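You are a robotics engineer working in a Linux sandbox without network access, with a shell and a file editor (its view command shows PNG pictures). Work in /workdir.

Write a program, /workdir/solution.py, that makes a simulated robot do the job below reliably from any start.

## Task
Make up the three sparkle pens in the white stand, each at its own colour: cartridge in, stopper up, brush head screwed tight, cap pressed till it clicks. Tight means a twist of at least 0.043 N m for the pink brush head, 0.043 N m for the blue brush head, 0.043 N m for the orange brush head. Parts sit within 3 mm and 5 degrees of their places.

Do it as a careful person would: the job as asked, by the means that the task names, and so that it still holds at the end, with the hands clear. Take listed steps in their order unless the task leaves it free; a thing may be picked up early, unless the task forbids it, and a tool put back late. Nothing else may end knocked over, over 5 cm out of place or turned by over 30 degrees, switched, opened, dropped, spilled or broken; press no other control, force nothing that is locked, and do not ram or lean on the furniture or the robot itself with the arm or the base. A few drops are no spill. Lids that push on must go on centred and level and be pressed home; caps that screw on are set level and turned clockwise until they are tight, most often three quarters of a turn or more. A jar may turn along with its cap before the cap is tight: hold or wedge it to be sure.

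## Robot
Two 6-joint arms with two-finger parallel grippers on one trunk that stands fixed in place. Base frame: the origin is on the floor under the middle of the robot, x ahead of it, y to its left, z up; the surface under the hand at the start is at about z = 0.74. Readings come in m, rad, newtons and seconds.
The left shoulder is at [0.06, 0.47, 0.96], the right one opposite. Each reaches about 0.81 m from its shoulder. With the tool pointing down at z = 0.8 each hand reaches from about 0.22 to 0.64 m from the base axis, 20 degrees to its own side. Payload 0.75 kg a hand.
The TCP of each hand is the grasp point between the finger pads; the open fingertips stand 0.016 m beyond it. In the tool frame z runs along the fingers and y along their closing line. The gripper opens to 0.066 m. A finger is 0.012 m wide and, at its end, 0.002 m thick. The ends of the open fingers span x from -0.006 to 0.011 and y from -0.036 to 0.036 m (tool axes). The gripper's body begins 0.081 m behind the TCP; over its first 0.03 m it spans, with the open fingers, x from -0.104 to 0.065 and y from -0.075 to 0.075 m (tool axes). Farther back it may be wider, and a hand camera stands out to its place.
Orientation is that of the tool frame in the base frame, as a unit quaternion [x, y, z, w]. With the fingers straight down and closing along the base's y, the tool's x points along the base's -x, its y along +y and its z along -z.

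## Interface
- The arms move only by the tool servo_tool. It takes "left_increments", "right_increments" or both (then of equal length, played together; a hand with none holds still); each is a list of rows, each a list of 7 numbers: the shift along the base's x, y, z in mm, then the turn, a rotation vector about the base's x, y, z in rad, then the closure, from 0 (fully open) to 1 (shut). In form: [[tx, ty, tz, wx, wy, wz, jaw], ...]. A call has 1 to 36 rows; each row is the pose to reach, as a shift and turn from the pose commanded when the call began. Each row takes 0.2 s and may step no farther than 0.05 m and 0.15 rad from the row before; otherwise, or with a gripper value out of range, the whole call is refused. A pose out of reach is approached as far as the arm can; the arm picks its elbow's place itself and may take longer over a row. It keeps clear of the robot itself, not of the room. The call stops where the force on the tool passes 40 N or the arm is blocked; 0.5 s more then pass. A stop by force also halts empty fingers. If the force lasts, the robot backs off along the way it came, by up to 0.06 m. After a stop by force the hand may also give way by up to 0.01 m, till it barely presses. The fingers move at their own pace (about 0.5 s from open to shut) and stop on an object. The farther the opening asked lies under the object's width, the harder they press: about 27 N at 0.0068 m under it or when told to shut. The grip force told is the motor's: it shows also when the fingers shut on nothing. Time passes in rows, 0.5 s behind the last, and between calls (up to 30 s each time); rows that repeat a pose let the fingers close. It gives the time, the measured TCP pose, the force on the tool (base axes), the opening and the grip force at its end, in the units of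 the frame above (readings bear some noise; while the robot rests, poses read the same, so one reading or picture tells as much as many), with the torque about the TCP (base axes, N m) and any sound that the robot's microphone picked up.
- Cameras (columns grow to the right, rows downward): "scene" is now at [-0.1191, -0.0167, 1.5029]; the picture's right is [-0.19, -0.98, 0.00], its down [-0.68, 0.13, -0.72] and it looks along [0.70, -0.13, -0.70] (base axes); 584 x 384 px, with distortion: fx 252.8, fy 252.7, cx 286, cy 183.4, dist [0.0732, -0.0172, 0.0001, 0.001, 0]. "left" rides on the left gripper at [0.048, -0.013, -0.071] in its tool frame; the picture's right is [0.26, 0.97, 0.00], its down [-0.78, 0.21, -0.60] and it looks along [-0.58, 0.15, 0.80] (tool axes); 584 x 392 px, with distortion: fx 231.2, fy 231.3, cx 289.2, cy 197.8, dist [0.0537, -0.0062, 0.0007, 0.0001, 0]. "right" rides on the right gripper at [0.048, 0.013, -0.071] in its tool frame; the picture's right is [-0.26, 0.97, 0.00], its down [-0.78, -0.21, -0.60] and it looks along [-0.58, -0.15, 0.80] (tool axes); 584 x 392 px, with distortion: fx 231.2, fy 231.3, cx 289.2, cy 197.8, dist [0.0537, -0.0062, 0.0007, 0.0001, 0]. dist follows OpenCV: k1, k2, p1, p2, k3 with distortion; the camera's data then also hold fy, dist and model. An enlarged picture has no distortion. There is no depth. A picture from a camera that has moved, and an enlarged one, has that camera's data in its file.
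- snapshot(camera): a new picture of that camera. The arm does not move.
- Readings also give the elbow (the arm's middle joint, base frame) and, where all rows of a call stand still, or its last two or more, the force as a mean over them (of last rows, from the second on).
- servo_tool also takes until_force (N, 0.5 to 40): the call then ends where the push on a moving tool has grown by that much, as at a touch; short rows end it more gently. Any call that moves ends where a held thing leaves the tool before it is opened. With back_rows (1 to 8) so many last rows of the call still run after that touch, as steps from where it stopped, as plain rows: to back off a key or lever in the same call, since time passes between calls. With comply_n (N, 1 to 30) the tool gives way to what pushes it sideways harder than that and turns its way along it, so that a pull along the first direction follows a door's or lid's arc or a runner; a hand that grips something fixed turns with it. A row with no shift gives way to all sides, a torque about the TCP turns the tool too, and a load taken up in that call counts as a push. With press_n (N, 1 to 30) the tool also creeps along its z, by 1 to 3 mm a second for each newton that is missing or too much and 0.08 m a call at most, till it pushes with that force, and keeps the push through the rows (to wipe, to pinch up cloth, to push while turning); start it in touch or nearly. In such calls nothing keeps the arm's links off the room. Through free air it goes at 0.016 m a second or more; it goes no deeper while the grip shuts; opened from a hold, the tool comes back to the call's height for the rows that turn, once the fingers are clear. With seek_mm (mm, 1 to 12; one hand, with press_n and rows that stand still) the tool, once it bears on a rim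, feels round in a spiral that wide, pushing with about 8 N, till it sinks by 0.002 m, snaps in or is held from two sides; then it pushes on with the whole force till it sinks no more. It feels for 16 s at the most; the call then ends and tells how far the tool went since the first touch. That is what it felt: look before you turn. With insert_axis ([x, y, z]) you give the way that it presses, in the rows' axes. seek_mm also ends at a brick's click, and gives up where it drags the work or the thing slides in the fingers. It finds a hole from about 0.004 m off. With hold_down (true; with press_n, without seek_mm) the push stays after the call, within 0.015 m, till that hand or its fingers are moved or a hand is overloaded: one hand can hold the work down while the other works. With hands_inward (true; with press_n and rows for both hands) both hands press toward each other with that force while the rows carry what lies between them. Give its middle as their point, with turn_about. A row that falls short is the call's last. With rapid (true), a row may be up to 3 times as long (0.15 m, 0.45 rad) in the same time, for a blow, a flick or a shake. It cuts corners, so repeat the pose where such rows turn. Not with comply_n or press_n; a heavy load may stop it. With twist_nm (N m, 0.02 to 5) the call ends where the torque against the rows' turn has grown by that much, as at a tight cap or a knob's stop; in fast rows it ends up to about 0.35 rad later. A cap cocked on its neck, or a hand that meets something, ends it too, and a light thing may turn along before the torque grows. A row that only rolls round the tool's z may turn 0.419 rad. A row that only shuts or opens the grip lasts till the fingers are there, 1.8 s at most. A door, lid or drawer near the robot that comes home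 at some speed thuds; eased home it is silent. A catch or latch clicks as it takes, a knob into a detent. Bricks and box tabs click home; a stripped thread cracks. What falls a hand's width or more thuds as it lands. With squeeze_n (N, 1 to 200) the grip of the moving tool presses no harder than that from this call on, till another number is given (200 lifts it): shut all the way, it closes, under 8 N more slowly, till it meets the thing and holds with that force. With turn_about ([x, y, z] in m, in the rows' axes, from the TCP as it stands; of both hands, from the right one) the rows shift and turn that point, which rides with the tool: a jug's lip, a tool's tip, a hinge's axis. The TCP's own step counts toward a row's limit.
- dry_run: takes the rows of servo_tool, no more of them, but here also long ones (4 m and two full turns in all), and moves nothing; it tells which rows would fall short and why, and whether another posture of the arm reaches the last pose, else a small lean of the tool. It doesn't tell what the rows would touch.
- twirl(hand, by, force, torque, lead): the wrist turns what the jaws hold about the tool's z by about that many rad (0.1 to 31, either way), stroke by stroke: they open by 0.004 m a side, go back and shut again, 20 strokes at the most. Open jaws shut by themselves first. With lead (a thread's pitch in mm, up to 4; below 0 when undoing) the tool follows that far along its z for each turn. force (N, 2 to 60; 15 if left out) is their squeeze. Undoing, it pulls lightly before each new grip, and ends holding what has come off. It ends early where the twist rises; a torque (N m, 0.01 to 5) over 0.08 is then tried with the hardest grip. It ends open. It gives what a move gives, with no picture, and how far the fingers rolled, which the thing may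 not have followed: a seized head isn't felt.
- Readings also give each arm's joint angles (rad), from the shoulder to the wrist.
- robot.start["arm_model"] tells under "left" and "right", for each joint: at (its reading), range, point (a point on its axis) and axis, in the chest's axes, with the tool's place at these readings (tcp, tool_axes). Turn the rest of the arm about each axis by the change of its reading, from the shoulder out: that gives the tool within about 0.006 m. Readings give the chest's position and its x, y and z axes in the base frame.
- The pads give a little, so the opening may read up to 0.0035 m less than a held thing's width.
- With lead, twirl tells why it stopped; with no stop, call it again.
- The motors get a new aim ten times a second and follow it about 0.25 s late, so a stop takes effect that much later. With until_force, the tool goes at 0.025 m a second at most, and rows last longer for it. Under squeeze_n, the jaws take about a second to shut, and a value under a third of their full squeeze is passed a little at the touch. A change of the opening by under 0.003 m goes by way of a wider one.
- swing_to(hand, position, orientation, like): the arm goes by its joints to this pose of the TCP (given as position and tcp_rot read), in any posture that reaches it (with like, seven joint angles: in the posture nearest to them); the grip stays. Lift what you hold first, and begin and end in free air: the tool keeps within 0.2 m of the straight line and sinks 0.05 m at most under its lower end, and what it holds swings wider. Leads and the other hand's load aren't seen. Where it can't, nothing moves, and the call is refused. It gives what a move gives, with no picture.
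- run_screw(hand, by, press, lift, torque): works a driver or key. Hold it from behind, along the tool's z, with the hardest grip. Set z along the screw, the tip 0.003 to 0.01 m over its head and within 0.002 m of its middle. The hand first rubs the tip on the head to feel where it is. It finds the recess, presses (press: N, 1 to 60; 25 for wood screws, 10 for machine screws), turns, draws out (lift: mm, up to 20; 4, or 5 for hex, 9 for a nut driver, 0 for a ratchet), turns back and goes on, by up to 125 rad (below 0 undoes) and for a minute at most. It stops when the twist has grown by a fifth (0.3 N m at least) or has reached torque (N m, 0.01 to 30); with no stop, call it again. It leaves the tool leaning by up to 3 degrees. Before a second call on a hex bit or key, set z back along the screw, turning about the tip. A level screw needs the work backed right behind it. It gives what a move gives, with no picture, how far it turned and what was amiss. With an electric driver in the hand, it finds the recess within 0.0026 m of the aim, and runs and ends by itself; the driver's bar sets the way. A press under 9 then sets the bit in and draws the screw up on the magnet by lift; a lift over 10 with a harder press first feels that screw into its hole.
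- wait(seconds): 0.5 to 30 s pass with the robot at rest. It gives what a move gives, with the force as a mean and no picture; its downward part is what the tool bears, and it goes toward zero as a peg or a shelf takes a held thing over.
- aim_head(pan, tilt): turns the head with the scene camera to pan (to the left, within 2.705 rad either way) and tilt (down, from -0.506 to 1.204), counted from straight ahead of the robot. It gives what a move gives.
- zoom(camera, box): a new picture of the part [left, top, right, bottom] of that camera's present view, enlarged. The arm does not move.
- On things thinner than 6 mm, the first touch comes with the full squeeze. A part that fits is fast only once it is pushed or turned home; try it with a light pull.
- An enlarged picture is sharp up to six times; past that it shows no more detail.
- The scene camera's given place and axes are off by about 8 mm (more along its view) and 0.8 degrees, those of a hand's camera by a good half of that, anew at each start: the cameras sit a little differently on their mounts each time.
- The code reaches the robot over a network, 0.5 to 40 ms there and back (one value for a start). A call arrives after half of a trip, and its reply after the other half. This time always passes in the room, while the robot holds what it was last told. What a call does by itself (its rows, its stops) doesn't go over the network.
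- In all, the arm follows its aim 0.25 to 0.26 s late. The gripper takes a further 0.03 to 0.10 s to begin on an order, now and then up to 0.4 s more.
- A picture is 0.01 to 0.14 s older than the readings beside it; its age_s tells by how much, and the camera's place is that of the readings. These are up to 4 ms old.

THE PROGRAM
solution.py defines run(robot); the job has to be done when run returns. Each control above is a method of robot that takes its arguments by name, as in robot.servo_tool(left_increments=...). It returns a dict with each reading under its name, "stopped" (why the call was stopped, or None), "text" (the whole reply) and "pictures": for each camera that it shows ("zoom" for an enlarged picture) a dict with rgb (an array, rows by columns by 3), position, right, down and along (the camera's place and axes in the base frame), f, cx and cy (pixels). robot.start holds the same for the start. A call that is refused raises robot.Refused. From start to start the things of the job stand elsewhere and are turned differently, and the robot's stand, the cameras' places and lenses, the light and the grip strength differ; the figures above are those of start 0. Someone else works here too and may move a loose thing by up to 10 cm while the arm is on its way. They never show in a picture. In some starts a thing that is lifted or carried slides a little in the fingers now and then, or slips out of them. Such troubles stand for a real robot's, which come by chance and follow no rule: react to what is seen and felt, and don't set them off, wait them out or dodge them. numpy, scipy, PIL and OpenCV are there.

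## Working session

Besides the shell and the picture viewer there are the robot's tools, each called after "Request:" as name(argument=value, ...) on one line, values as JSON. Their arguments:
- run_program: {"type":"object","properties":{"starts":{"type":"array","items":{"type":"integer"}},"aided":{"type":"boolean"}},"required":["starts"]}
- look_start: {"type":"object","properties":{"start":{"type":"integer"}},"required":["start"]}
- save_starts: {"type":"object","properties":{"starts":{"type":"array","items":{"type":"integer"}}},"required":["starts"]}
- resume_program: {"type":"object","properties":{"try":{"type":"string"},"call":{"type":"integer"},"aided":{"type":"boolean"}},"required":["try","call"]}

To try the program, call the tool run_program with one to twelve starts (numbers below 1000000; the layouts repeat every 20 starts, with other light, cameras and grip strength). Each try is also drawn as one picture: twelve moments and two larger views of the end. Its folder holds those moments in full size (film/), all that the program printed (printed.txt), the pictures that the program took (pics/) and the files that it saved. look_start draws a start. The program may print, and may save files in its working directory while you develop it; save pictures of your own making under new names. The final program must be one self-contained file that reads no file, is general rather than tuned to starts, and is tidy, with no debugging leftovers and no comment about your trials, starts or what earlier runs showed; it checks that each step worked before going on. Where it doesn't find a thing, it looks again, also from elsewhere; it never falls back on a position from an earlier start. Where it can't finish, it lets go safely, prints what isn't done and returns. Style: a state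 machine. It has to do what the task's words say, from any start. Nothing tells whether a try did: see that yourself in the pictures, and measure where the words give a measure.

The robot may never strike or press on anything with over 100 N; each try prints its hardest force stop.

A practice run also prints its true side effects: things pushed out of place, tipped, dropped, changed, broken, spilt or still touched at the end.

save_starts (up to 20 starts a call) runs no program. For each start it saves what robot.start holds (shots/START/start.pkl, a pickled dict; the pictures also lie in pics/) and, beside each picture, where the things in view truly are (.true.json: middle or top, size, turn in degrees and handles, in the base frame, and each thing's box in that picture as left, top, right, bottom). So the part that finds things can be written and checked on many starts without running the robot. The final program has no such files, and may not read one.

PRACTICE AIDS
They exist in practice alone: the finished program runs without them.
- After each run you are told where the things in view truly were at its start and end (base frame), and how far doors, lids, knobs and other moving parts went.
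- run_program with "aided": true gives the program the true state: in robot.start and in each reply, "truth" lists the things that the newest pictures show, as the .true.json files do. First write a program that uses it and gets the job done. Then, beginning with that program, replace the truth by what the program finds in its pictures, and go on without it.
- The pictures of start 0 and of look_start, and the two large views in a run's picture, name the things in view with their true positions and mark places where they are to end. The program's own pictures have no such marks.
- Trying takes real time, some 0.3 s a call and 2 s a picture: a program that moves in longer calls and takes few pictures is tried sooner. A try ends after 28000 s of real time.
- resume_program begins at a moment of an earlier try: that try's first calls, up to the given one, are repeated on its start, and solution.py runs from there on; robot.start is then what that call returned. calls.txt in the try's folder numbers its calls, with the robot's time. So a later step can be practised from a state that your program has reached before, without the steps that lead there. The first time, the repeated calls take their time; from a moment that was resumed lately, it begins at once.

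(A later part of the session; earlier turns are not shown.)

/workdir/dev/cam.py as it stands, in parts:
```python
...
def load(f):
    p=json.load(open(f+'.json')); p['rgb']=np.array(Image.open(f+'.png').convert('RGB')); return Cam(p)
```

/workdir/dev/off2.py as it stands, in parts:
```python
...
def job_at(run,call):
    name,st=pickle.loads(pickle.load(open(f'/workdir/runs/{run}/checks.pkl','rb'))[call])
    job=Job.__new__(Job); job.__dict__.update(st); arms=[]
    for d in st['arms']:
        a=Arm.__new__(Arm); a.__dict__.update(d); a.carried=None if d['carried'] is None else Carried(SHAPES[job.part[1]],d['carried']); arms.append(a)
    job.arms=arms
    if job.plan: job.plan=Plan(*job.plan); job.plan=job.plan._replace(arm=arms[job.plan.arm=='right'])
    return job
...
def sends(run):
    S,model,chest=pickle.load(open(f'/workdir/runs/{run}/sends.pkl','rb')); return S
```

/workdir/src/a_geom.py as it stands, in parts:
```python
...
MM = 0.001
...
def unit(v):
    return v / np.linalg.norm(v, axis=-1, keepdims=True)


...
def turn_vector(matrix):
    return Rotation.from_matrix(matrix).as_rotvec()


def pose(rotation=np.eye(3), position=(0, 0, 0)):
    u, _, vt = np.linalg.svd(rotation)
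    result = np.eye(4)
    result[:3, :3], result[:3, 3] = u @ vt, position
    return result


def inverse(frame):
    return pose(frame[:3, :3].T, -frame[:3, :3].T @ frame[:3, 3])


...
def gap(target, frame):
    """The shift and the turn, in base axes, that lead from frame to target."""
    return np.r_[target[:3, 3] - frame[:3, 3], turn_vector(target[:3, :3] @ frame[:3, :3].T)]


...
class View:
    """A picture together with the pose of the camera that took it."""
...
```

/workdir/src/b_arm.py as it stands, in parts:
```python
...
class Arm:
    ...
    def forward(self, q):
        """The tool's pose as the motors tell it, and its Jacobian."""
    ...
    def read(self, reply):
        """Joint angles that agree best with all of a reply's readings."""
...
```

```bash
cd /workdir && cat runs/030_start26/log.txt | head -60; ls runs/030_start26 runs/030_start26/pics | head -60; head -40 runs/030_start26/calls.txt | cut -c1-200; tail -5 runs/030_start26/calls.txt | cut -c1-200
```

```text
   lower True n6 miss[-0.2 -0.8  0. ] F[0.7, -0.4, 1.7]
   fit#0 measure_hold [439.2 118.7 785.7] ax[0.2 0.4] h10.9 d[-0.2  1.   0. ] share 0.72 len 200
X gate joints [-0.4  0.7  3.8] recal [-1.7 -0.  -0.3] seen-joints [-2.5  0.5 -0.3] place [0. 0. 0.]
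   settle True n5 miss[ 0.5  0.5 -0.2] rot[-0.4 -0.1  0.1]
   fit#1 measure_place [440.6  66.  782.1] ax[0. 0.] h-0.1 d[ 0.1  0.1 -0.1] share 0.77 len 84
   fit#2 measure_hold [439.6 117.5 806.1] ax[ 0.1 -0.7] h12.9 d[ 0.7  0.7 -0.8] share 0.69 len 165
X hover joints [-0.  -0.7 25. ] recal [-1.7  0.3 -0.2] seen-joints [-1.7  1.1 -1. ] place [ 0.   0.2 -0.1]
   lower True n5 miss[0.  0.6 0.6] F[0.2, -1.0, 3.0]
   fit#3 measure_hold [439.1 116.5 785. ] ax[-0.6 -0.2] h13.1 d[-0.  -0.7 -0. ] share 0.75 len 199
X gate joints [ 0.2 -0.4  3.3] recal [-2.1  0.3 -0.5] seen-joints [-1.7 -0.2 -0.5] place [0. 0. 0.]
   settle True n3 miss[-1.2  0.1 -0.7] rot[-0.1 -0.1 -0. ]
   fit#4 measure_place [440.6  65.8 782.1] ax[0. 0.] h-0.0 d[ 0.1 -0.2 -0. ] share 0.75 len 82
   fit#5 measure_hold [440.6 118.  807.1] ax[ 0.1 -0.1] h3.7 d[-0.   0.7 -0.5] share 0.69 len 163
X hover joints [ 1.   0.7 25.6] recal [-1.8  0.2 -0.2] seen-joints [-2.5  0.9 -0.6] place [ 0.2 -0.1 -0. ]
   lower True n5 miss[-0.4  0.2 -0.5] F[1.4, -0.2, 3.1]
   fit#6 measure_hold [439.6 116.8 786.3] ax[-0.3  0.1] h4.1 d[-0.3 -0.5  0.4] share 0.74 len 200
X gate joints [0.3 0.1 4.4] recal [-1.9  0.5 -0.6] seen-joints [-1.8 -0.1 -0.2] place [0. 0. 0.]
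   fit#7 measure_place [440.6  65.7 782.2] ax[0. 0.] h-0.0 d[-0.  -0.1  0. ] share 0.71 len 78
   fit#8 measure_hold [435.5 118.1 806.6] ax[ 1.4 -1.2] h3.1 d[0.5 0.3 0.5] share 0.69 len 167
X hover joints [-3.5 -2.8 24.3] recal [-2.   0.4 -0.3] seen-joints [-1.9  1.1  0.1] place [ 0.  -0.1  0. ]
   lower True n7 miss[ 0.1  0.1 -0.7] F[1.1, 0.1, 1.0]
   fit#9 measure_hold [438.8 117.2 785.6] ax[-0.3  0.3] h3.7 d[-0.2 -0.4 -0.5] share 0.73 len 199
X gate joints [-0.  -0.1  4.5] recal [-2.5  0.4 -0.6] seen-joints [-2.3  0.  -1.1] place [0. 0. 0.]
end 386.2 304.0258276462555
runs/030_start26:
calls.txt
checks.pkl
film
film.png
fits.pkl
log.txt
pics
printed.txt
sends.pkl
solution.py

runs/030_start26/pics:
417_zoom.json
417_zoom.png
424_left.json
424_left.png
425_zoom.json
425_zoom.png
426_right.json
426_right.png
427_zoom.json
427_zoom.png
434_left.json
434_left.png
435_zoom.json
435_zoom.png
436_right.json
436_right.png
437_zoom.json
437_zoom.png
444_left.json
444_left.png
445_zoom.json
445_zoom.png
446_right.json
446_right.png
447_zoom.json
447_zoom.png
452_left.json
452_left.png
453_zoom.json
453_zoom.png
454_right.json
454_right.png
455_zoom.json
455_zoom.png
461_left.json
461_left.png
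462_zoom.json
462_zoom.png
463_right.json
463_right.png
464_zoom.json
464_zoom.png
466_left.json
466_left.png
467_zoom.json
467_zoom.png
468_right.json
1 1.0 s servo_tool
2 4.5 s servo_tool
3 5.5 s servo_tool
4 9.2 s servo_tool
5 10.3 s aim_head
6 10.4 s snapshot
7 10.7 s zoom
8 10.7 s zoom
9 10.8 s zoom
10 10.8 s zoom
11 10.8 s zoom
12 10.9 s zoom
13 10.9 s zoom
14 11.0 s zoom
15 11.0 s zoom
16 12.8 s aim_head
17 12.8 s snapshot
18 13.1 s zoom
19 13.2 s zoom
20 13.2 s zoom
21 13.3 s zoom
22 13.3 s zoom
23 13.4 s zoom
24 13.5 s zoom
25 13.6 s zoom
26 13.6 s zoom
27 13.7 s zoom
28 13.8 s zoom
29 13.8 s zoom
30 13.9 s zoom
31 13.9 s zoom
32 14.0 s zoom
33 14.1 s zoom
34 16.3 s aim_head
35 16.3 s snapshot
36 16.6 s zoom
37 16.6 s zoom
38 16.7 s zoom
39 16.7 s zoom
40 16.8 s zoom
440 383.5 s snapshot
441 383.8 s zoom
442 383.8 s snapshot
443 384.0 s zoom
444 386.2 s servo_tool
```

```bash
cd /workdir && cat src/a_geom.py
```

```text
from collections import Counter
from functools import lru_cache
from itertools import product
from typing import NamedTuple

import cv2
import numpy as np
from scipy.ndimage import gaussian_filter1d
from scipy.spatial import ConvexHull
from scipy.spatial.distance import cdist
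from scipy.spatial.transform import Rotation

MM = 0.001
UP = np.array([0.0, 0.0, 1.0])
BOARD_Z = 0.752            # the board's face; all heights are reckoned from it
TABLE_Z = BOARD_Z - 12 * MM
BOARD_HALF = np.array([165, 360]) * MM
GRID = 25.4 * MM           # pitch of the grid printed on the board


class Trouble(Exception):
    """A step did not go as it should."""


# ---------------------------------------------------------------- geometry

def unit(v):
    return v / np.linalg.norm(v, axis=-1, keepdims=True)


def turn(vector):
    return cv2.Rodrigues(np.asarray(vector, float))[0]


def turn_vector(matrix):
    return Rotation.from_matrix(matrix).as_rotvec()


def pose(rotation=np.eye(3), position=(0, 0, 0)):
    u, _, vt = np.linalg.svd(rotation)
    result = np.eye(4)
    result[:3, :3], result[:3, 3] = u @ vt, position
    return result


def inverse(frame):
    return pose(frame[:3, :3].T, -frame[:3, :3].T @ frame[:3, 3])


def apply(frame, points):
    return np.asarray(points, float) @ frame[:3, :3].T + frame[:3, 3]


def shifted(frame, shift):
    return pose(frame[:3, :3], frame[:3, 3] + shift)


def turned_about(frame, vector, point):
    rotation = turn(vector)
    return pose(rotation @ frame[:3, :3], point + rotation @ (frame[:3, 3] - point))


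def gap(target, frame):
    """The shift and the turn, in base axes, that lead from frame to target."""
    return np.r_[target[:3, 3] - frame[:3, 3], turn_vector(target[:3, :3] @ frame[:3, :3].T)]


def moved(frame, step):
    return pose(turn(step[3:]) @ frame[:3, :3], frame[:3, 3] + step[:3])


def upright(position, heading=0.0):
    return pose(turn(UP * np.radians(heading)), position)


def heading_of(vector):
    return np.degrees(np.arctan2(vector[1], vector[0]))


def angle_about(axis, start, end):
    return np.arctan2(axis @ np.cross(start, end), start @ end - (axis @ start) * (axis @ end))


def lattice(half, pitch):
    """Points of a level rectangle round the origin, as an array of rows (x) by columns (y)."""
    x, y = [np.arange(-round(h / pitch), round(h / pitch) + 1) * pitch for h in half]
    return np.stack(np.broadcast_arrays(x[:, None], y[None], 0.0), -1)


def tool_pose(point, heading, tilt, in_tool=(0, 0, 0)):
    """Jaws level, fingers leaning tilt degrees from plumb toward heading, in_tool on point."""
    h, t = np.radians([heading, tilt])
    z = np.array([np.sin(t) * np.cos(h), np.sin(t) * np.sin(h), -np.cos(t)])
    y = np.array([-np.sin(h), np.cos(h), 0.0])
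    rotation = np.c_[np.cross(y, z), y, z]
    return pose(rotation, point - rotation @ np.asarray(in_tool, float))


# ---------------------------------------------------------------- cameras

# Each colour's direction in log chroma (red and blue over green), and the level from which it counts as that colour.
TINTS = {"pink": ((0.8, 0.8), 0.19), "blue": ((-0.6, 0.6), 0.10), "orange": ((0.85, -0.15), 0.24)}


def ramp(values, low, high):
    return np.clip((values - low) / (high - low), 0, 1).astype(np.float32)


class View:
    """A picture together with the pose of the camera that took it."""

    def __init__(self, picture):
        self.rgb = picture["rgb"]
        self.told = pose(np.c_[picture["right"], picture["down"], picture["along"]], picture["position"])
        self.frame = self.told
        self.f = picture["f"]
        self.matrix = np.array([[self.f, 0, picture["cx"]], [0, picture.get("fy", self.f), picture["cy"]], [0, 0, 1]])
        self.dist = np.array(picture.get("dist", np.zeros(5)), float)
        self.ground = np.array([60.0, 60.0, 65.0])
        self.paints = {}

    @property
    def eye(self):
        return self.frame[:3, 3]

    def project(self, points):
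        c = (np.asarray(points, float) - self.eye) @ self.frame[:3, :3]
        depth = np.maximum(c[..., 2], 0.3 * np.linalg.norm(c, axis=-1))
        x, y = c[..., 0] / depth, c[..., 1] / depth
        k1, k2, p1, p2 = self.dist[:4]
        r2 = x * x + y * y
        g = 1 + k1 * r2 + k2 * r2 * r2
        bent = np.stack([x * g + 2 * p1 * x * y + p2 * (r2 + 2 * x * x),
                         y * g + 2 * p2 * x * y + p1 * (r2 + 2 * y * y)], -1)
        return bent * self.matrix.diagonal()[:2] + self.matrix[:2, 2]

    def rays(self, pixels):
        flat = cv2.undistortPoints(np.asarray(pixels, float).reshape(-1, 1, 2), self.matrix, self.dist)[:, 0]
        return unit(np.c_[flat, np.ones(len(flat))] @ self.frame[:3, :3].T)

    def on_level(self, pixels, z):
        rays = self.rays(pixels)
        return self.eye + rays * ((z - self.eye[2]) / np.minimum(rays[:, 2], -1e-3))[:, None]

    def inside(self, pixels, margin=2):
        height, width = self.rgb.shape[:2]
        return ((pixels >= margin) & (pixels <= np.array([width, height]) - 1 - margin)).all(-1)

    def at(self, paint, points):
        return sample(self.paint(paint), self.project(points))

    def balance(self, board):
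        """Take the board's colour as the measure of this camera's brightness and cast."""
        pixels = self.project(apply(board, lattice(0.9 * BOARD_HALF, 10 * MM)))
        values = sample(self.rgb, pixels)[self.inside(pixels)]
        values = values[(values.mean(1) > 36) & (values.mean(1) < 140)]
        if len(values) > 100:
            self.ground, self.paints = np.median(values, 0), {}

    def enlarged(self, robot, camera, box):
        """A part of this view enlarged, and brought to its brightness: each picture is exposed by itself."""
        close = View(robot.zoom(camera=camera, box=[int(value) for value in box])["pictures"]["zoom"])
        close.frame, close.ground = self.frame @ inverse(self.told) @ close.told, self.ground
        maps = cv2.initUndistortRectifyMap(self.matrix, self.dist, close.told[:3, :3].T @ self.told[:3, :3],
                                           close.matrix, close.rgb.shape[1::-1], cv2.CV_32FC1)
        coarse, fine = cv2.remap(self.rgb, *maps, cv2.INTER_LINEAR), close.rgb.astype(np.float32)
        fair = (np.minimum(coarse, fine) > 20) & (np.maximum(coarse, fine) < 230)
        even = fine * (np.median(coarse[fair] / fine[fair]) if fair.any() else 1)
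        close.rgb = np.uint8(np.minimum(even + ramp(fine, 235, 250) * np.maximum(coarse - even, 0), 255))
        return close

    def paint(self, name):
        """How much each pixel is of a pen's colour or of another paint named here; for "light", its log colour."""
        if not self.paints:
            light = cv2.GaussianBlur(self.rgb.astype(np.float32), (0, 0), 0.7)
            level = np.log((light + 12) / (self.ground + 12)) + [0, 0, 0.07]
            chroma = level[..., [0, 2]] - level[..., [1]]
            bright, warm = light.mean(2) / self.ground.mean(), chroma @ TINTS["orange"][0]
            grey = ramp(np.linalg.norm(chroma, axis=2), 0.22, 0.12)
            self.paints = {key: ramp(chroma @ way - least, -0.28, 0.28) for key, (way, least) in TINTS.items()}
            self.paints["orange"] *= np.maximum(ramp(chroma[..., 1], 0.0, -0.08), ramp(warm, 0.2, 0.1))
            self.paints.update(white=ramp(bright, 1.0, 2.2) * grey, black=ramp(bright, 1.0, 0.7) * grey,
                               dim=1 - ramp(bright, 0.5, 3.6) * grey, pale=ramp(bright, 1.4, 2.0),
                               light=level.astype(np.float32),
                               wood=ramp(warm, 0.06, 0.12) * ramp(warm, 0.27, 0.21) * ramp(bright, 1.0, 1.5))
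        return self.paints[name]


def sample(image, pixels):
    """The image's values at pixels, an array of any shape that ends in (column, row)."""
    flat = pixels.reshape(-1, 2).astype(np.float32)
    count = len(flat)
    flat = np.r_[flat, np.zeros((-count % 512, 2), np.float32)].reshape(-1, 512, 2)
    values = cv2.remap(image, flat, None, cv2.INTER_LINEAR, borderMode=cv2.BORDER_REPLICATE)
    return values.reshape((-1,) + image.shape[2:])[:count].reshape(pixels.shape[:-1] + image.shape[2:])


def fine_lines(rgb):
    """Points on thin pale lines that run over an even ground, and the lines' directions there."""
    smooth = cv2.GaussianBlur(np.log(rgb.astype(np.float32).mean(2) + 12), (0, 0), 1.1)
    gy, gx = np.gradient(smooth)
    gxy, gxx = np.gradient(gx)
    gyy = np.gradient(gy, axis=0)
    spread = np.hypot((gxx - gyy) / 2, gxy)
    low, high = (gxx + gyy) / 2 - spread, (gxx + gyy) / 2 + spread
    cos2, sin2 = [cv2.GaussianBlur(a * (low < 0), (0, 0), 2.0) for a in (gxx - gyy, 2 * gxy)]
    angle = np.arctan2(sin2, cos2) / 2 + np.pi / 2
    nx, ny = np.cos(angle), np.sin(angle)
    bend = gxx * nx * nx + 2 * gxy * nx * ny + gyy * ny * ny
    offset = -(gx * nx + gy * ny) / np.minimum(bend, -1e-9)
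    window = np.ones((7, 7))
    even = cv2.dilate(smooth, window) - cv2.erode(smooth, window) < 0.55
    keep = even & (bend < -0.004) & (np.abs(offset) < 0.6) & (np.abs(high) < -0.6 * low)
    keep &= smooth < np.log(0.62 * np.percentile(rgb.mean(2), 99) + 12)
    keep[:3] = keep[-3:] = keep[:, :3] = keep[:, -3:] = False
    rows, columns = np.nonzero(keep)
    return np.c_[columns + (offset * nx)[keep], rows + (offset * ny)[keep]], np.c_[-ny[keep], nx[keep]]


def fit_grid(view, board, rough):
    """The camera's pose that lays the pictured lines on the board's grid, and the fit's weight matrix.

    A rough fit starts from a pose that may be degrees off, and is right but for whole cells.
    None where too little of the grid shows.
    """
    pixels, along = fine_lines(view.rgb)
    if len(pixels) < 200:
        return None
    to_board = board[:3, :3]
    rays = view.rays(pixels) @ to_board
    planes = unit(np.cross(rays, view.rays(pixels + along) @ to_board))
    eye = apply(inverse(board), view.eye)
    spots = eye - rays * (eye[2] / np.minimum(rays[:, 2], -1e-3))[:, None]
    keep = (rays[:, 2] < -0.2) & (np.abs(spots[:, :2]) < BOARD_HALF + (0.03 if rough else 0)).all(1)
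    rays, planes, rotation = rays[keep], planes[keep], np.eye(3)
    if len(rays) < 200:
        return None
    for scale in (0.15, 0.1, 0.07, 0.05, 0.04, 0.03, 0.03) if rough else ():
        normals = planes @ rotation.T
        lines = np.eye(3)[np.abs(normals[:, :2]).argmin(1)]
        error, slope = (normals * lines).sum(1), np.cross(normals, lines)
        weighted = slope.T / (1 + (error / scale) ** 2) ** 2
        rotation = turn(-np.linalg.solve(weighted @ slope + 0.3 * np.eye(3), weighted @ error)) @ rotation
    normals = np.abs(planes @ rotation.T)[:, :2]
    keep = normals.min(1) < 0.12
    rays, across = rays[keep], normals[keep].argmax(1)
    index = np.arange(len(rays))
    if len(rays) < 200 or min(across.sum(), (1 - across).sum()) < 40:
        return None
    if rough:
        few, rises, best = index[::len(index) // 700 + 1], np.arange(-30, 31) * MM, (0,)
        for lean in np.radians(np.mgrid[-2:2.1:0.5, -2:2.1:0.5].reshape(2, -1).T):
            trial = turn([*lean, 0]) @ rotation
            leaned = rays[few] @ trial.T
            reach = -leaned[np.arange(len(few)), across[few]] / leaned[:, 2]
            phase = np.exp(2j * np.pi / GRID * (eye[across[few]] + reach * (eye[2] + rises[:, None])))
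            sums = np.stack([phase[:, across[few] == k].sum(1) for k in (0, 1)], 1)
            k = np.abs(sums).sum(1).argmax()
            if np.abs(sums[k]).sum() > best[0]:
                best = np.abs(sums[k]).sum(), trial, np.r_[-np.angle(sums[k]) * GRID / (2 * np.pi), rises[k]]
        rotation, eye = best[1], eye + best[2]
    lines = np.eye(3)[1 - across]
    for scale in np.array([6, 4, 3, 2, 1.5, 1, 0.7, 0.5, 0.5, 0.5]):
        seen = rays @ rotation.T
        spots = eye - seen * (eye[2] / seen[:, 2])[:, None]
        to_line = np.tile([0, 0, -eye[2]], (len(index), 1))
        to_line[index, across] = np.round(spots[index, across] / GRID) * GRID - eye[across]
        normals = np.cross(lines, to_line)
        distance = np.linalg.norm(normals, axis=1, keepdims=True)
        error = (normals / distance * seen).sum(1) * view.f
        slope = np.c_[np.cross(lines, seen), np.cross(seen, normals)] / distance * view.f
        weighted = slope.T / (1 + (error / scale) ** 2) ** 2
        weight = weighted @ slope
        step = -np.linalg.solve(weight + np.diag([1e3] * 3 + [10] * 3), weighted @ error)
        eye, rotation = eye + step[:3], turn(step[3:]) @ rotation
    good = np.abs(error) < 0.8
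    if good.mean() < 0.5 or min(good[across == 0].sum(), good[across == 1].sum()) < 40:
        return None
    eye[:2] -= np.round((eye - apply(inverse(board), view.eye))[:2] / GRID) * GRID
    axes = np.kron(np.eye(2), to_board)
    return pose(to_board @ rotation @ to_board.T @ view.frame[:3, :3], apply(board, eye)), axes @ weight @ axes.T
```

```bash
cd /workdir && ls runs/030_start26/pics | grep json | tr '\n' ' '; echo; sed -n 375,444p runs/030_start26/calls.txt | cut -c1-60 | tr '\n' ';'; cat runs/030_start26/pics/424_left.json
```

```text
417_zoom.json 424_left.json 425_zoom.json 426_right.json 427_zoom.json 434_left.json 435_zoom.json 436_right.json 437_zoom.json 444_left.json 445_zoom.json 446_right.json 447_zoom.json 452_left.json 453_zoom.json 454_right.json 455_zoom.json 461_left.json 462_zoom.json 463_right.json 464_zoom.json 466_left.json 467_zoom.json 468_right.json 469_zoom.json 478_left.json 479_zoom.json 480_right.json 481_zoom.json 
375 337.0 s servo_tool;376 343.5 s servo_tool;377 344.2 s servo_tool;378 344.2 s snapshot;379 344.4 s zoom;380 344.5 s snapshot;381 344.6 s zoom;382 345.6 s servo_tool;383 346.6 s servo_tool;384 347.5 s servo_tool;385 348.4 s servo_tool;386 349.4 s servo_tool;387 350.3 s servo_tool;388 350.4 s snapshot;389 350.6 s zoom;390 350.7 s snapshot;391 350.8 s zoom;392 353.0 s servo_tool;393 354.6 s servo_tool;394 355.3 s servo_tool;395 356.1 s servo_tool;396 356.8 s servo_tool;397 357.5 s servo_tool;398 357.6 s snapshot;399 357.8 s zoom;400 357.9 s snapshot;401 358.0 s zoom;402 359.2 s servo_tool;403 360.1 s servo_tool;404 361.1 s servo_tool;405 361.8 s servo_tool;406 362.8 s servo_tool;407 362.8 s snapshot;408 363.0 s zoom;409 363.1 s snapshot;410 363.2 s zoom;411 365.4 s servo_tool;412 367.1 s servo_tool;413 367.9 s servo_tool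;414 368.6 s servo_tool;415 368.7 s snapshot;416 368.9 s zoom;417 368.9 s snapshot;418 369.1 s zoom;419 370.3 s servo_tool;420 371.2 s servo_tool;421 372.2 s servo_tool;422 373.1 s servo_tool;423 374.1 s servo_tool;424 374.1 s snapshot;425 374.3 s zoom;426 374.4 s snapshot;427 374.5 s zoom;428 376.7 s servo_tool;429 376.8 s snapshot;430 376.9 s zoom;431 377.0 s snapshot;432 377.2 s zoom;433 378.4 s servo_tool;434 379.4 s servo_tool;435 380.1 s servo_tool;436 381.1 s servo_tool;437 381.8 s servo_tool;438 382.5 s servo_tool;439 383.5 s servo_tool;440 383.5 s snapshot;441 383.8 s zoom;442 383.8 s snapshot;443 384.0 s zoom;444 386.2 s servo_tool;{"position": [0.3968, 0.1762, 0.9062], "right": [0.7384, 0.6718, -0.0589], "down": [0.4494, -0.425, 0.7859], "along": [0.5029, -0.6067, -0.6156], "f": 231.2, "cx": 289.2, "cy": 197.8, "fy": 231.3, "dist": [0.0537, -0.0062, 0.0007, 0.0001, 0], "model": "radial", "age_s": 0.084}
```

```bash
cd /workdir && cat > dev/t19.py <<'EOF'
exec(open('/workdir/dev/off2.py').read())
run='030_start26'; S=sends(run); job=job_at('029_start26',381); arm=job.arms[0]
print([d['call'] for d in S])
for n in (388,398,407,415,424,429,440):
    P=json.load(open(f'/workdir/runs/{run}/pics/{n+36 if n<429 else n+37 if n==429 else n+38}_left.json')); prev=[d for d in S if d['side']=='left' and d['call']<n]
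    d=prev[-1]; r=d['reply']; T=pose(Rotation.from_quat(r['left_tcp_rot']).as_matrix(),r['left_position']); C=pose(np.c_[P['right'],P['down'],P['along']],P['position'])
    g=gap(C@inverse(arm.mount),T); o=unit(T[:2,3]-arm.points[0,:2]); B=np.array([[o[0],o[1],0],[-o[1],o[0],0],[0,0,1]])
    print(n,d['call'],d['who'][0],len(d['steps']),B@g[:3]/MM,B@g[3:]*1e3,'read',gap(arm.forward(d['q2'])[0],T)*1e3,P.get('age_s'), 'mount', (inverse(T)@C)[:3,3]/MM, turn_vector(inverse(arm.mount)[:3,:3]@(inverse(T)@C)[:3,:3])*1e3)
print(arm.mount[:3,3]/MM)
EOF
python3 dev/t19.py
```

```text
[382, 383, 384, 385, 386, 387, 392, 393, 394, 395, 396, 397, 402, 403, 404, 405, 406, 411, 412, 413, 414, 419, 420, 421, 422, 423, 428, 433, 434, 435, 436, 437, 438, 439, 444]
388 387 nudge 2 [-1.65 -0.06 -0.31] [ 1.47  0.23 -1.29] read [ 0.    0.01 -0.01  0.24 -0.3  -0.2 ] 0.084 mount [ 49.59 -12.14 -69.87] [ 0.44 -0.11  1.91]
398 397 nudge 1 [-1.66  0.27 -0.32] [ 0.71 -0.07 -0.29] read [-0.01  0.01 -0.02 -0.77 -0.42  0.25] 0.086 mount [ 49.64 -12.16 -69.83] [0.14 0.23 0.72]Traceback (most recent call last):
  File "/workdir/dev/t19.py", line 5, in <module>
    P=json.load(open(f'/workdir/runs/{run}/pics/{n+36 if n<429 else n+37 if n==429 else n+38}_left.json')); prev=[d for d in S if d['side']=='left' and d['call']<n]
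                ~~~~^^^^^^^^^^^^^^^^^^^^^^^^^^^^^^^^^^^^^^^^^^^^^^^^^^^^^^^^^^^^^^^^^^^^^^^^^^^^^^^^^^^^^
FileNotFoundError: [Errno 2] No such file or directory: '/workdir/runs/030_start26/pics/443_left.json'
```

```bash
cd /workdir && cat > dev/t20.py <<'EOF'
exec(open('/workdir/dev/off2.py').read())
np.set_printoptions(precision=2,suppress=True,linewidth=200)
print(job_at('029_start26',381).arms[0].mount[:3,3]/MM, job_at('029_start26',381).arms[1].mount[:3,3]/MM)
for f in sorted(glob.glob('/workdir/shots/*/start.pkl'))[:24]:
    st=pickle.load(open(f,'rb'))
    for side in ('left','right'):
        m=st['arm_model'][side]; chest=np.array(st['chest position'])
        home=pose(np.array(m['tool_axes']).T,m['tcp']+chest); T=pose(Rotation.from_quat(st[side+'_tcp_rot']).as_matrix(),st[side+'_position']); C=View(st['pictures'][side]).told
        print(f.split('/')[-2],side[0],'home-read',gap(home,T)*1e3,'mount(home)',(inverse(home)@C)[:3,3]/MM,'mount(read)',(inverse(T)@C)[:3,3]/MM,(np.array(m['at'])-st[side+'_joint angles'])*1e3)
EOF
python3 dev/t20.py
```

```text
[ 48.06 -11.53 -69.73] [ 47.55  12.   -69.94]
0 l home-read [ 0.    0.   -0.1  -0.8   0.4  -0.19] mount(home) [ 48.84 -13.74 -69.72] mount(read) [ 48.81 -13.68 -69.65] [0.57 0.12 0.   0.2  0.52 0.51 0.77]
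0 r home-read [-0.2   0.    0.   -0.16  0.29 -1.4 ] mount(home) [ 47.94  13.34 -69.97] mount(read) [ 48.1   13.42 -69.98] [-0.26 -0.2   0.   -1.19 -0.78  0.54  1.15]
1 l home-read [0.   0.   0.   0.51 0.44 0.9 ] mount(home) [ 47.81 -14.03 -69.63] mount(read) [ 47.76 -14.11 -69.65] [-0.41 -0.18  0.    0.47  0.   -0.19  0.75]
1 r home-read [ 0.1   0.2   0.   -0.05  0.25  0.15] mount(home) [ 48.48  13.49 -69.7 ] mount(read) [ 48.37  13.69 -69.71] [ 0.09 -1.08  0.    0.57  0.7  -0.94 -0.81]
10 l home-read [-0.3   0.1  -0.1  -0.9   0.36 -0.69] mount(home) [ 48.79 -12.39 -70.15] mount(read) [ 49.08 -12.19 -70.07] [ 0.25 -0.65  0.    0.34  0.52 -0.11  0.76]
10 r home-read [ 0.   -0.1  -0.1   0.24  0.14 -1.15] mount(home) [ 47.49  12.6  -70.18] mount(read) [ 47.47  12.54 -70.09] [-0.45 -0.17  0.   -1.   -0.87  0.21 -1.04]
11 l home-read [ 0.    0.    0.   -0.25  0.   -0.2 ] mount(home) [ 48.24 -13.62 -69.98] mount(read) [ 48.24 -13.59 -69.98] [ 0.47 -0.76  0.    0.42  0.   -0.95  0.51]
11 r home-read [ 0.3   0.    0.1  -0.06 -0.45 -0.59] mount(home) [ 48.15  13.29 -70.  ] mount(read) [ 47.87  13.31 -70.08] [-0.22 -0.35  0.   -0.46 -0.95 -0.56  0.4 ]
12 l home-read [ 0.    0.   -0.2  -1.39  0.45  0.71] mount(home) [ 48.22 -13.76 -69.87] mount(read) [ 48.18 -13.69 -69.71] [ 0.18 -0.39  0.    0.44 -0.52 -0.76 -0.83]
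12 r home-read [-0.1   0.1  -0.1   0.39 -0.56 -1.2 ] mount(home) [ 48.21  13.13 -70.27] mount(read) [ 48.33  13.27 -70.15] [ 0.08  0.26  0.    0.35  0.7   1.1  -0.41]
13 l home-read [-0.    0.    0.2   0.7  -0.5   0.49] mount(home) [ 49.52 -12.85 -69.53] mount(read) [ 49.55 -12.92 -69.7 ] [-0.02 -1.3   0.   -0.12 -0.27  0.26 -0.47]
13 r home-read [ 0.1  -0.2   0.2  -0.35  0.31  0.8 ] mount(home) [ 47.48  13.23 -69.78] mount(read) [ 47.38  13.01 -69.99] [ 0.37  0.25  0.   -0.66 -0.08 -0.26 -0.05]
14 l home-read [ 0.3  -0.1  -0.1   0.99 -1.05 -0.72] mount(home) [ 48.1  -11.55 -70.03] mount(read) [ 47.88 -11.69 -69.88] [ 0.32  0.5   0.   -0.08  0.   -0.14 -0.17]
14 r home-read [ 0.1   0.   -0.1   1.1   0.25 -0.26] mount(home) [ 47.67  12.49 -70.23] mount(read) [ 47.55  12.42 -70.16] [ 0.37 -0.45  0.    0.74  0.6  -0.45 -1.16]
15 l home-read [ 0.3   0.    0.2  -0.14  0.45  0.6 ] mount(home) [ 47.32 -13.77 -69.29] mount(read) [ 46.98 -13.78 -69.52] [ 0.3   0.31  0.    1.02 -0.78 -0.87 -0.38]
15 r home-read [ 0.3  -0.2   0.2  -0.41 -1.4  -1.04] mount(home) [ 48.92  13.   -69.38] mount(read) [ 48.71  12.87 -69.51] [-0.75 -0.46  0.    1.11  0.17 -0.56 -0.59]
16 l home-read [ 0.1   0.    0.   -0.19 -0.31  0.9 ] mount(home) [ 47.08 -12.34 -69.56] mount(read) [ 46.99 -12.37 -69.55] [ 1.15 -0.2   0.    0.12 -0.03  0.57  0.66]
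16 r home-read [ 0.    0.1  -0.1  -0.85 -0.35 -0.19] mount(home) [ 48.69  12.02 -69.98] mount(read) [ 48.71  12.19 -69.86] [-1.02 -0.06  0.   -0.71  0.52 -0.17  0.27]
17 l home-read [ 0.    0.1  -0.2  -0.44  0.04  1.2 ] mount(home) [ 46.75 -13.1  -69.79] mount(read) [ 46.72 -13.03 -69.6 ] [0.54 0.65 0.   0.85 0.7  0.3  0.88]
17 r home-read [ 0.    0.1  -0.2   0.74  0.15 -0.8 ] mount(home) [ 48.59  12.28 -69.91] mount(read) [ 48.56  12.37 -69.73] [-0.64  0.74  0.    0.73  0.35 -0.81  0.42]
18 l home-read [ 0.1  -0.1  -0.1  -1.    1.    0.21] mount(home) [ 48.57 -11.74 -69.55] mount(read) [ 48.4  -11.79 -69.52] [ 0.08 -0.36  0.   -0.2  -0.7   0.18  0.56]
18 r home-read [ 0.1   0.   -0.1   0.15 -0.79  0.51] mount(home) [ 47.77  12.31 -69.68] mount(read) [ 47.73  12.27 -69.54] [-0.36 -0.23  0.   -0.73 -0.95 -0.32 -0.6 ]
19 l home-read [ 0.1   0.2  -0.2  -0.09 -0.1   0.7 ] mount(home) [ 46.91 -11.88 -69.34] mount(read) [ 46.8  -11.71 -69.14] [ 0.82  0.02  0.   -0.21 -0.17  0.99 -0.37]
19 r home-read [-0.1  -0.2  -0.1  -0.05  0.16  0.55] mount(home) [ 48.3   12.25 -69.55] mount(read) [ 48.4   12.03 -69.45] [-0.65 -0.36  0.    0.21  0.7   0.31  1.01]
2 l home-read [ 0.   -0.1  -0.1  -1.    0.1   0.01] mount(home) [ 49.32 -12.85 -69.61] mount(read) [ 49.31 -12.88 -69.53] [ 0.49  0.98  0.    1.04  0.35  0.47 -0.31]
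2 r home-read [ 0.2  -0.3   0.   -0.11  0.34 -0.7 ] mount(home) [ 48.77  13.61 -68.75] mount(read) [ 48.53  13.35 -68.77] [ 0.31  0.99  0.    0.12  0.52 -0.05  0.3 ]
3 l home-read [-0.3  -0.1   0.1  -1.6   0.15  0.41] mount(home) [ 48.46 -13.49 -69.87] mount(read) [ 48.74 -13.49 -70.  ] [-0.97  0.    0.    0.6   0.52  0.29 -0.33]
3 r home-read [-0.1   0.    0.1  -0.25 -0.35 -0.34] mount(home) [ 47.79  13.21 -70.03] mount(read) [ 47.91  13.24 -70.11] [-0.63 -1.09  0.    0.64 -1.13 -0.98 -0.17]
4 l home-read [ 0.    0.2  -0.1  -0.4  -0.25  0.1 ] mount(home) [ 47.1  -13.81 -69.64] mount(read) [ 47.12 -13.59 -69.53] [-0.22  0.84  0.    0.12  0.17 -0.93  0.07]
4 r home-read [-0.2   0.2   0.    0.61 -0.94  0.9 ] mount(home) [ 48.88  12.84 -69.73] mount(read) [ 49.16  12.96 -69.69] [ 0.38 -1.02  0.    0.27 -0.17  0.46  0.63]
5 l home-read [-0.1   0.1  -0.1  -0.65 -0.69 -0.35] mount(home) [ 49.07 -12.36 -69.7 ] mount(read) [ 49.23 -12.2  -69.57] [-0.59 -0.28  0.   -0.11 -0.95 -0.1  -0.65]
5 r home-read [-0.2   0.1   0.1   0.05 -1.15 -0.44] mount(home) [ 47.19  12.73 -69.76] mount(read) [ 47.47  12.85 -69.81] [-0.12 -0.12  0.   -0.12  0.17 -0.62  0.69]
6 l home-read [ 0.    0.1  -0.2  -0.51 -0.14 -0.9 ] mount(home) [ 48.69 -13.8  -69.43] mount(read) [ 48.71 -13.63 -69.23] [ 0.21  0.03  0.   -0.27  0.35  0.31 -0.53]
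6 r home-read [ 0.1   0.   -0.1   1.45 -0.94  0.55] mount(home) [ 48.16  13.51 -69.84] mount(read) [ 48.14  13.39 -69.72] [ 0.85  0.11  0.    0.99 -0.43  0.92 -0.48]
7 l home-read [ 0.    0.1  -0.1  -1.2  -0.4   0.15] mount(home) [ 49.49 -13.08 -69.39] mount(read) [ 49.52 -12.91 -69.28] [ 0.37 -0.92  0.    0.13  0.17 -0.06 -1.16]
7 r home-read [-0.2   0.   -0.2   0.89 -0.25 -0.8 ] mount(home) [ 47.22  13.05 -69.89] mount(read) [ 47.42  13.03 -69.69] [0.77 0.72 0.   0.73 0.17 0.49 0.76]
8 l home-read [ 0.1  -0.1   0.3  -0.7  -0.24 -0.4 ] mount(home) [ 46.97 -11.94 -69.46] mount(read) [ 46.9  -11.97 -69.76] [-0.13  0.43  0.   -0.44  0.17  0.29 -0.27]
8 r home-read [-0.1  -0.2   0.    1.04 -0.45 -0.9 ] mount(home) [ 48.42  12.2  -69.64] mount(read) [ 48.54  11.97 -69.63] [ 0.56  0.75  0.    0.88 -0.17  0.13 -0.37]
9 l home-read [-0.3  -0.    0.    0.28  0.64 -1.11] mount(home) [ 48.19 -14.01 -69.58] mount(read) [ 48.46 -13.97 -69.6 ] [ 0.28  1.08  0.    0.32  0.95 -0.05  0.55]
9 r home-read [-0.2   0.1  -0.1   0.4   0.26  0.45] mount(home) [ 47.92  13.48 -69.95] mount(read) [ 48.1   13.53 -69.87] [-0.06  0.56  0.   -0.35  0.95  1.1  -0.47]
```

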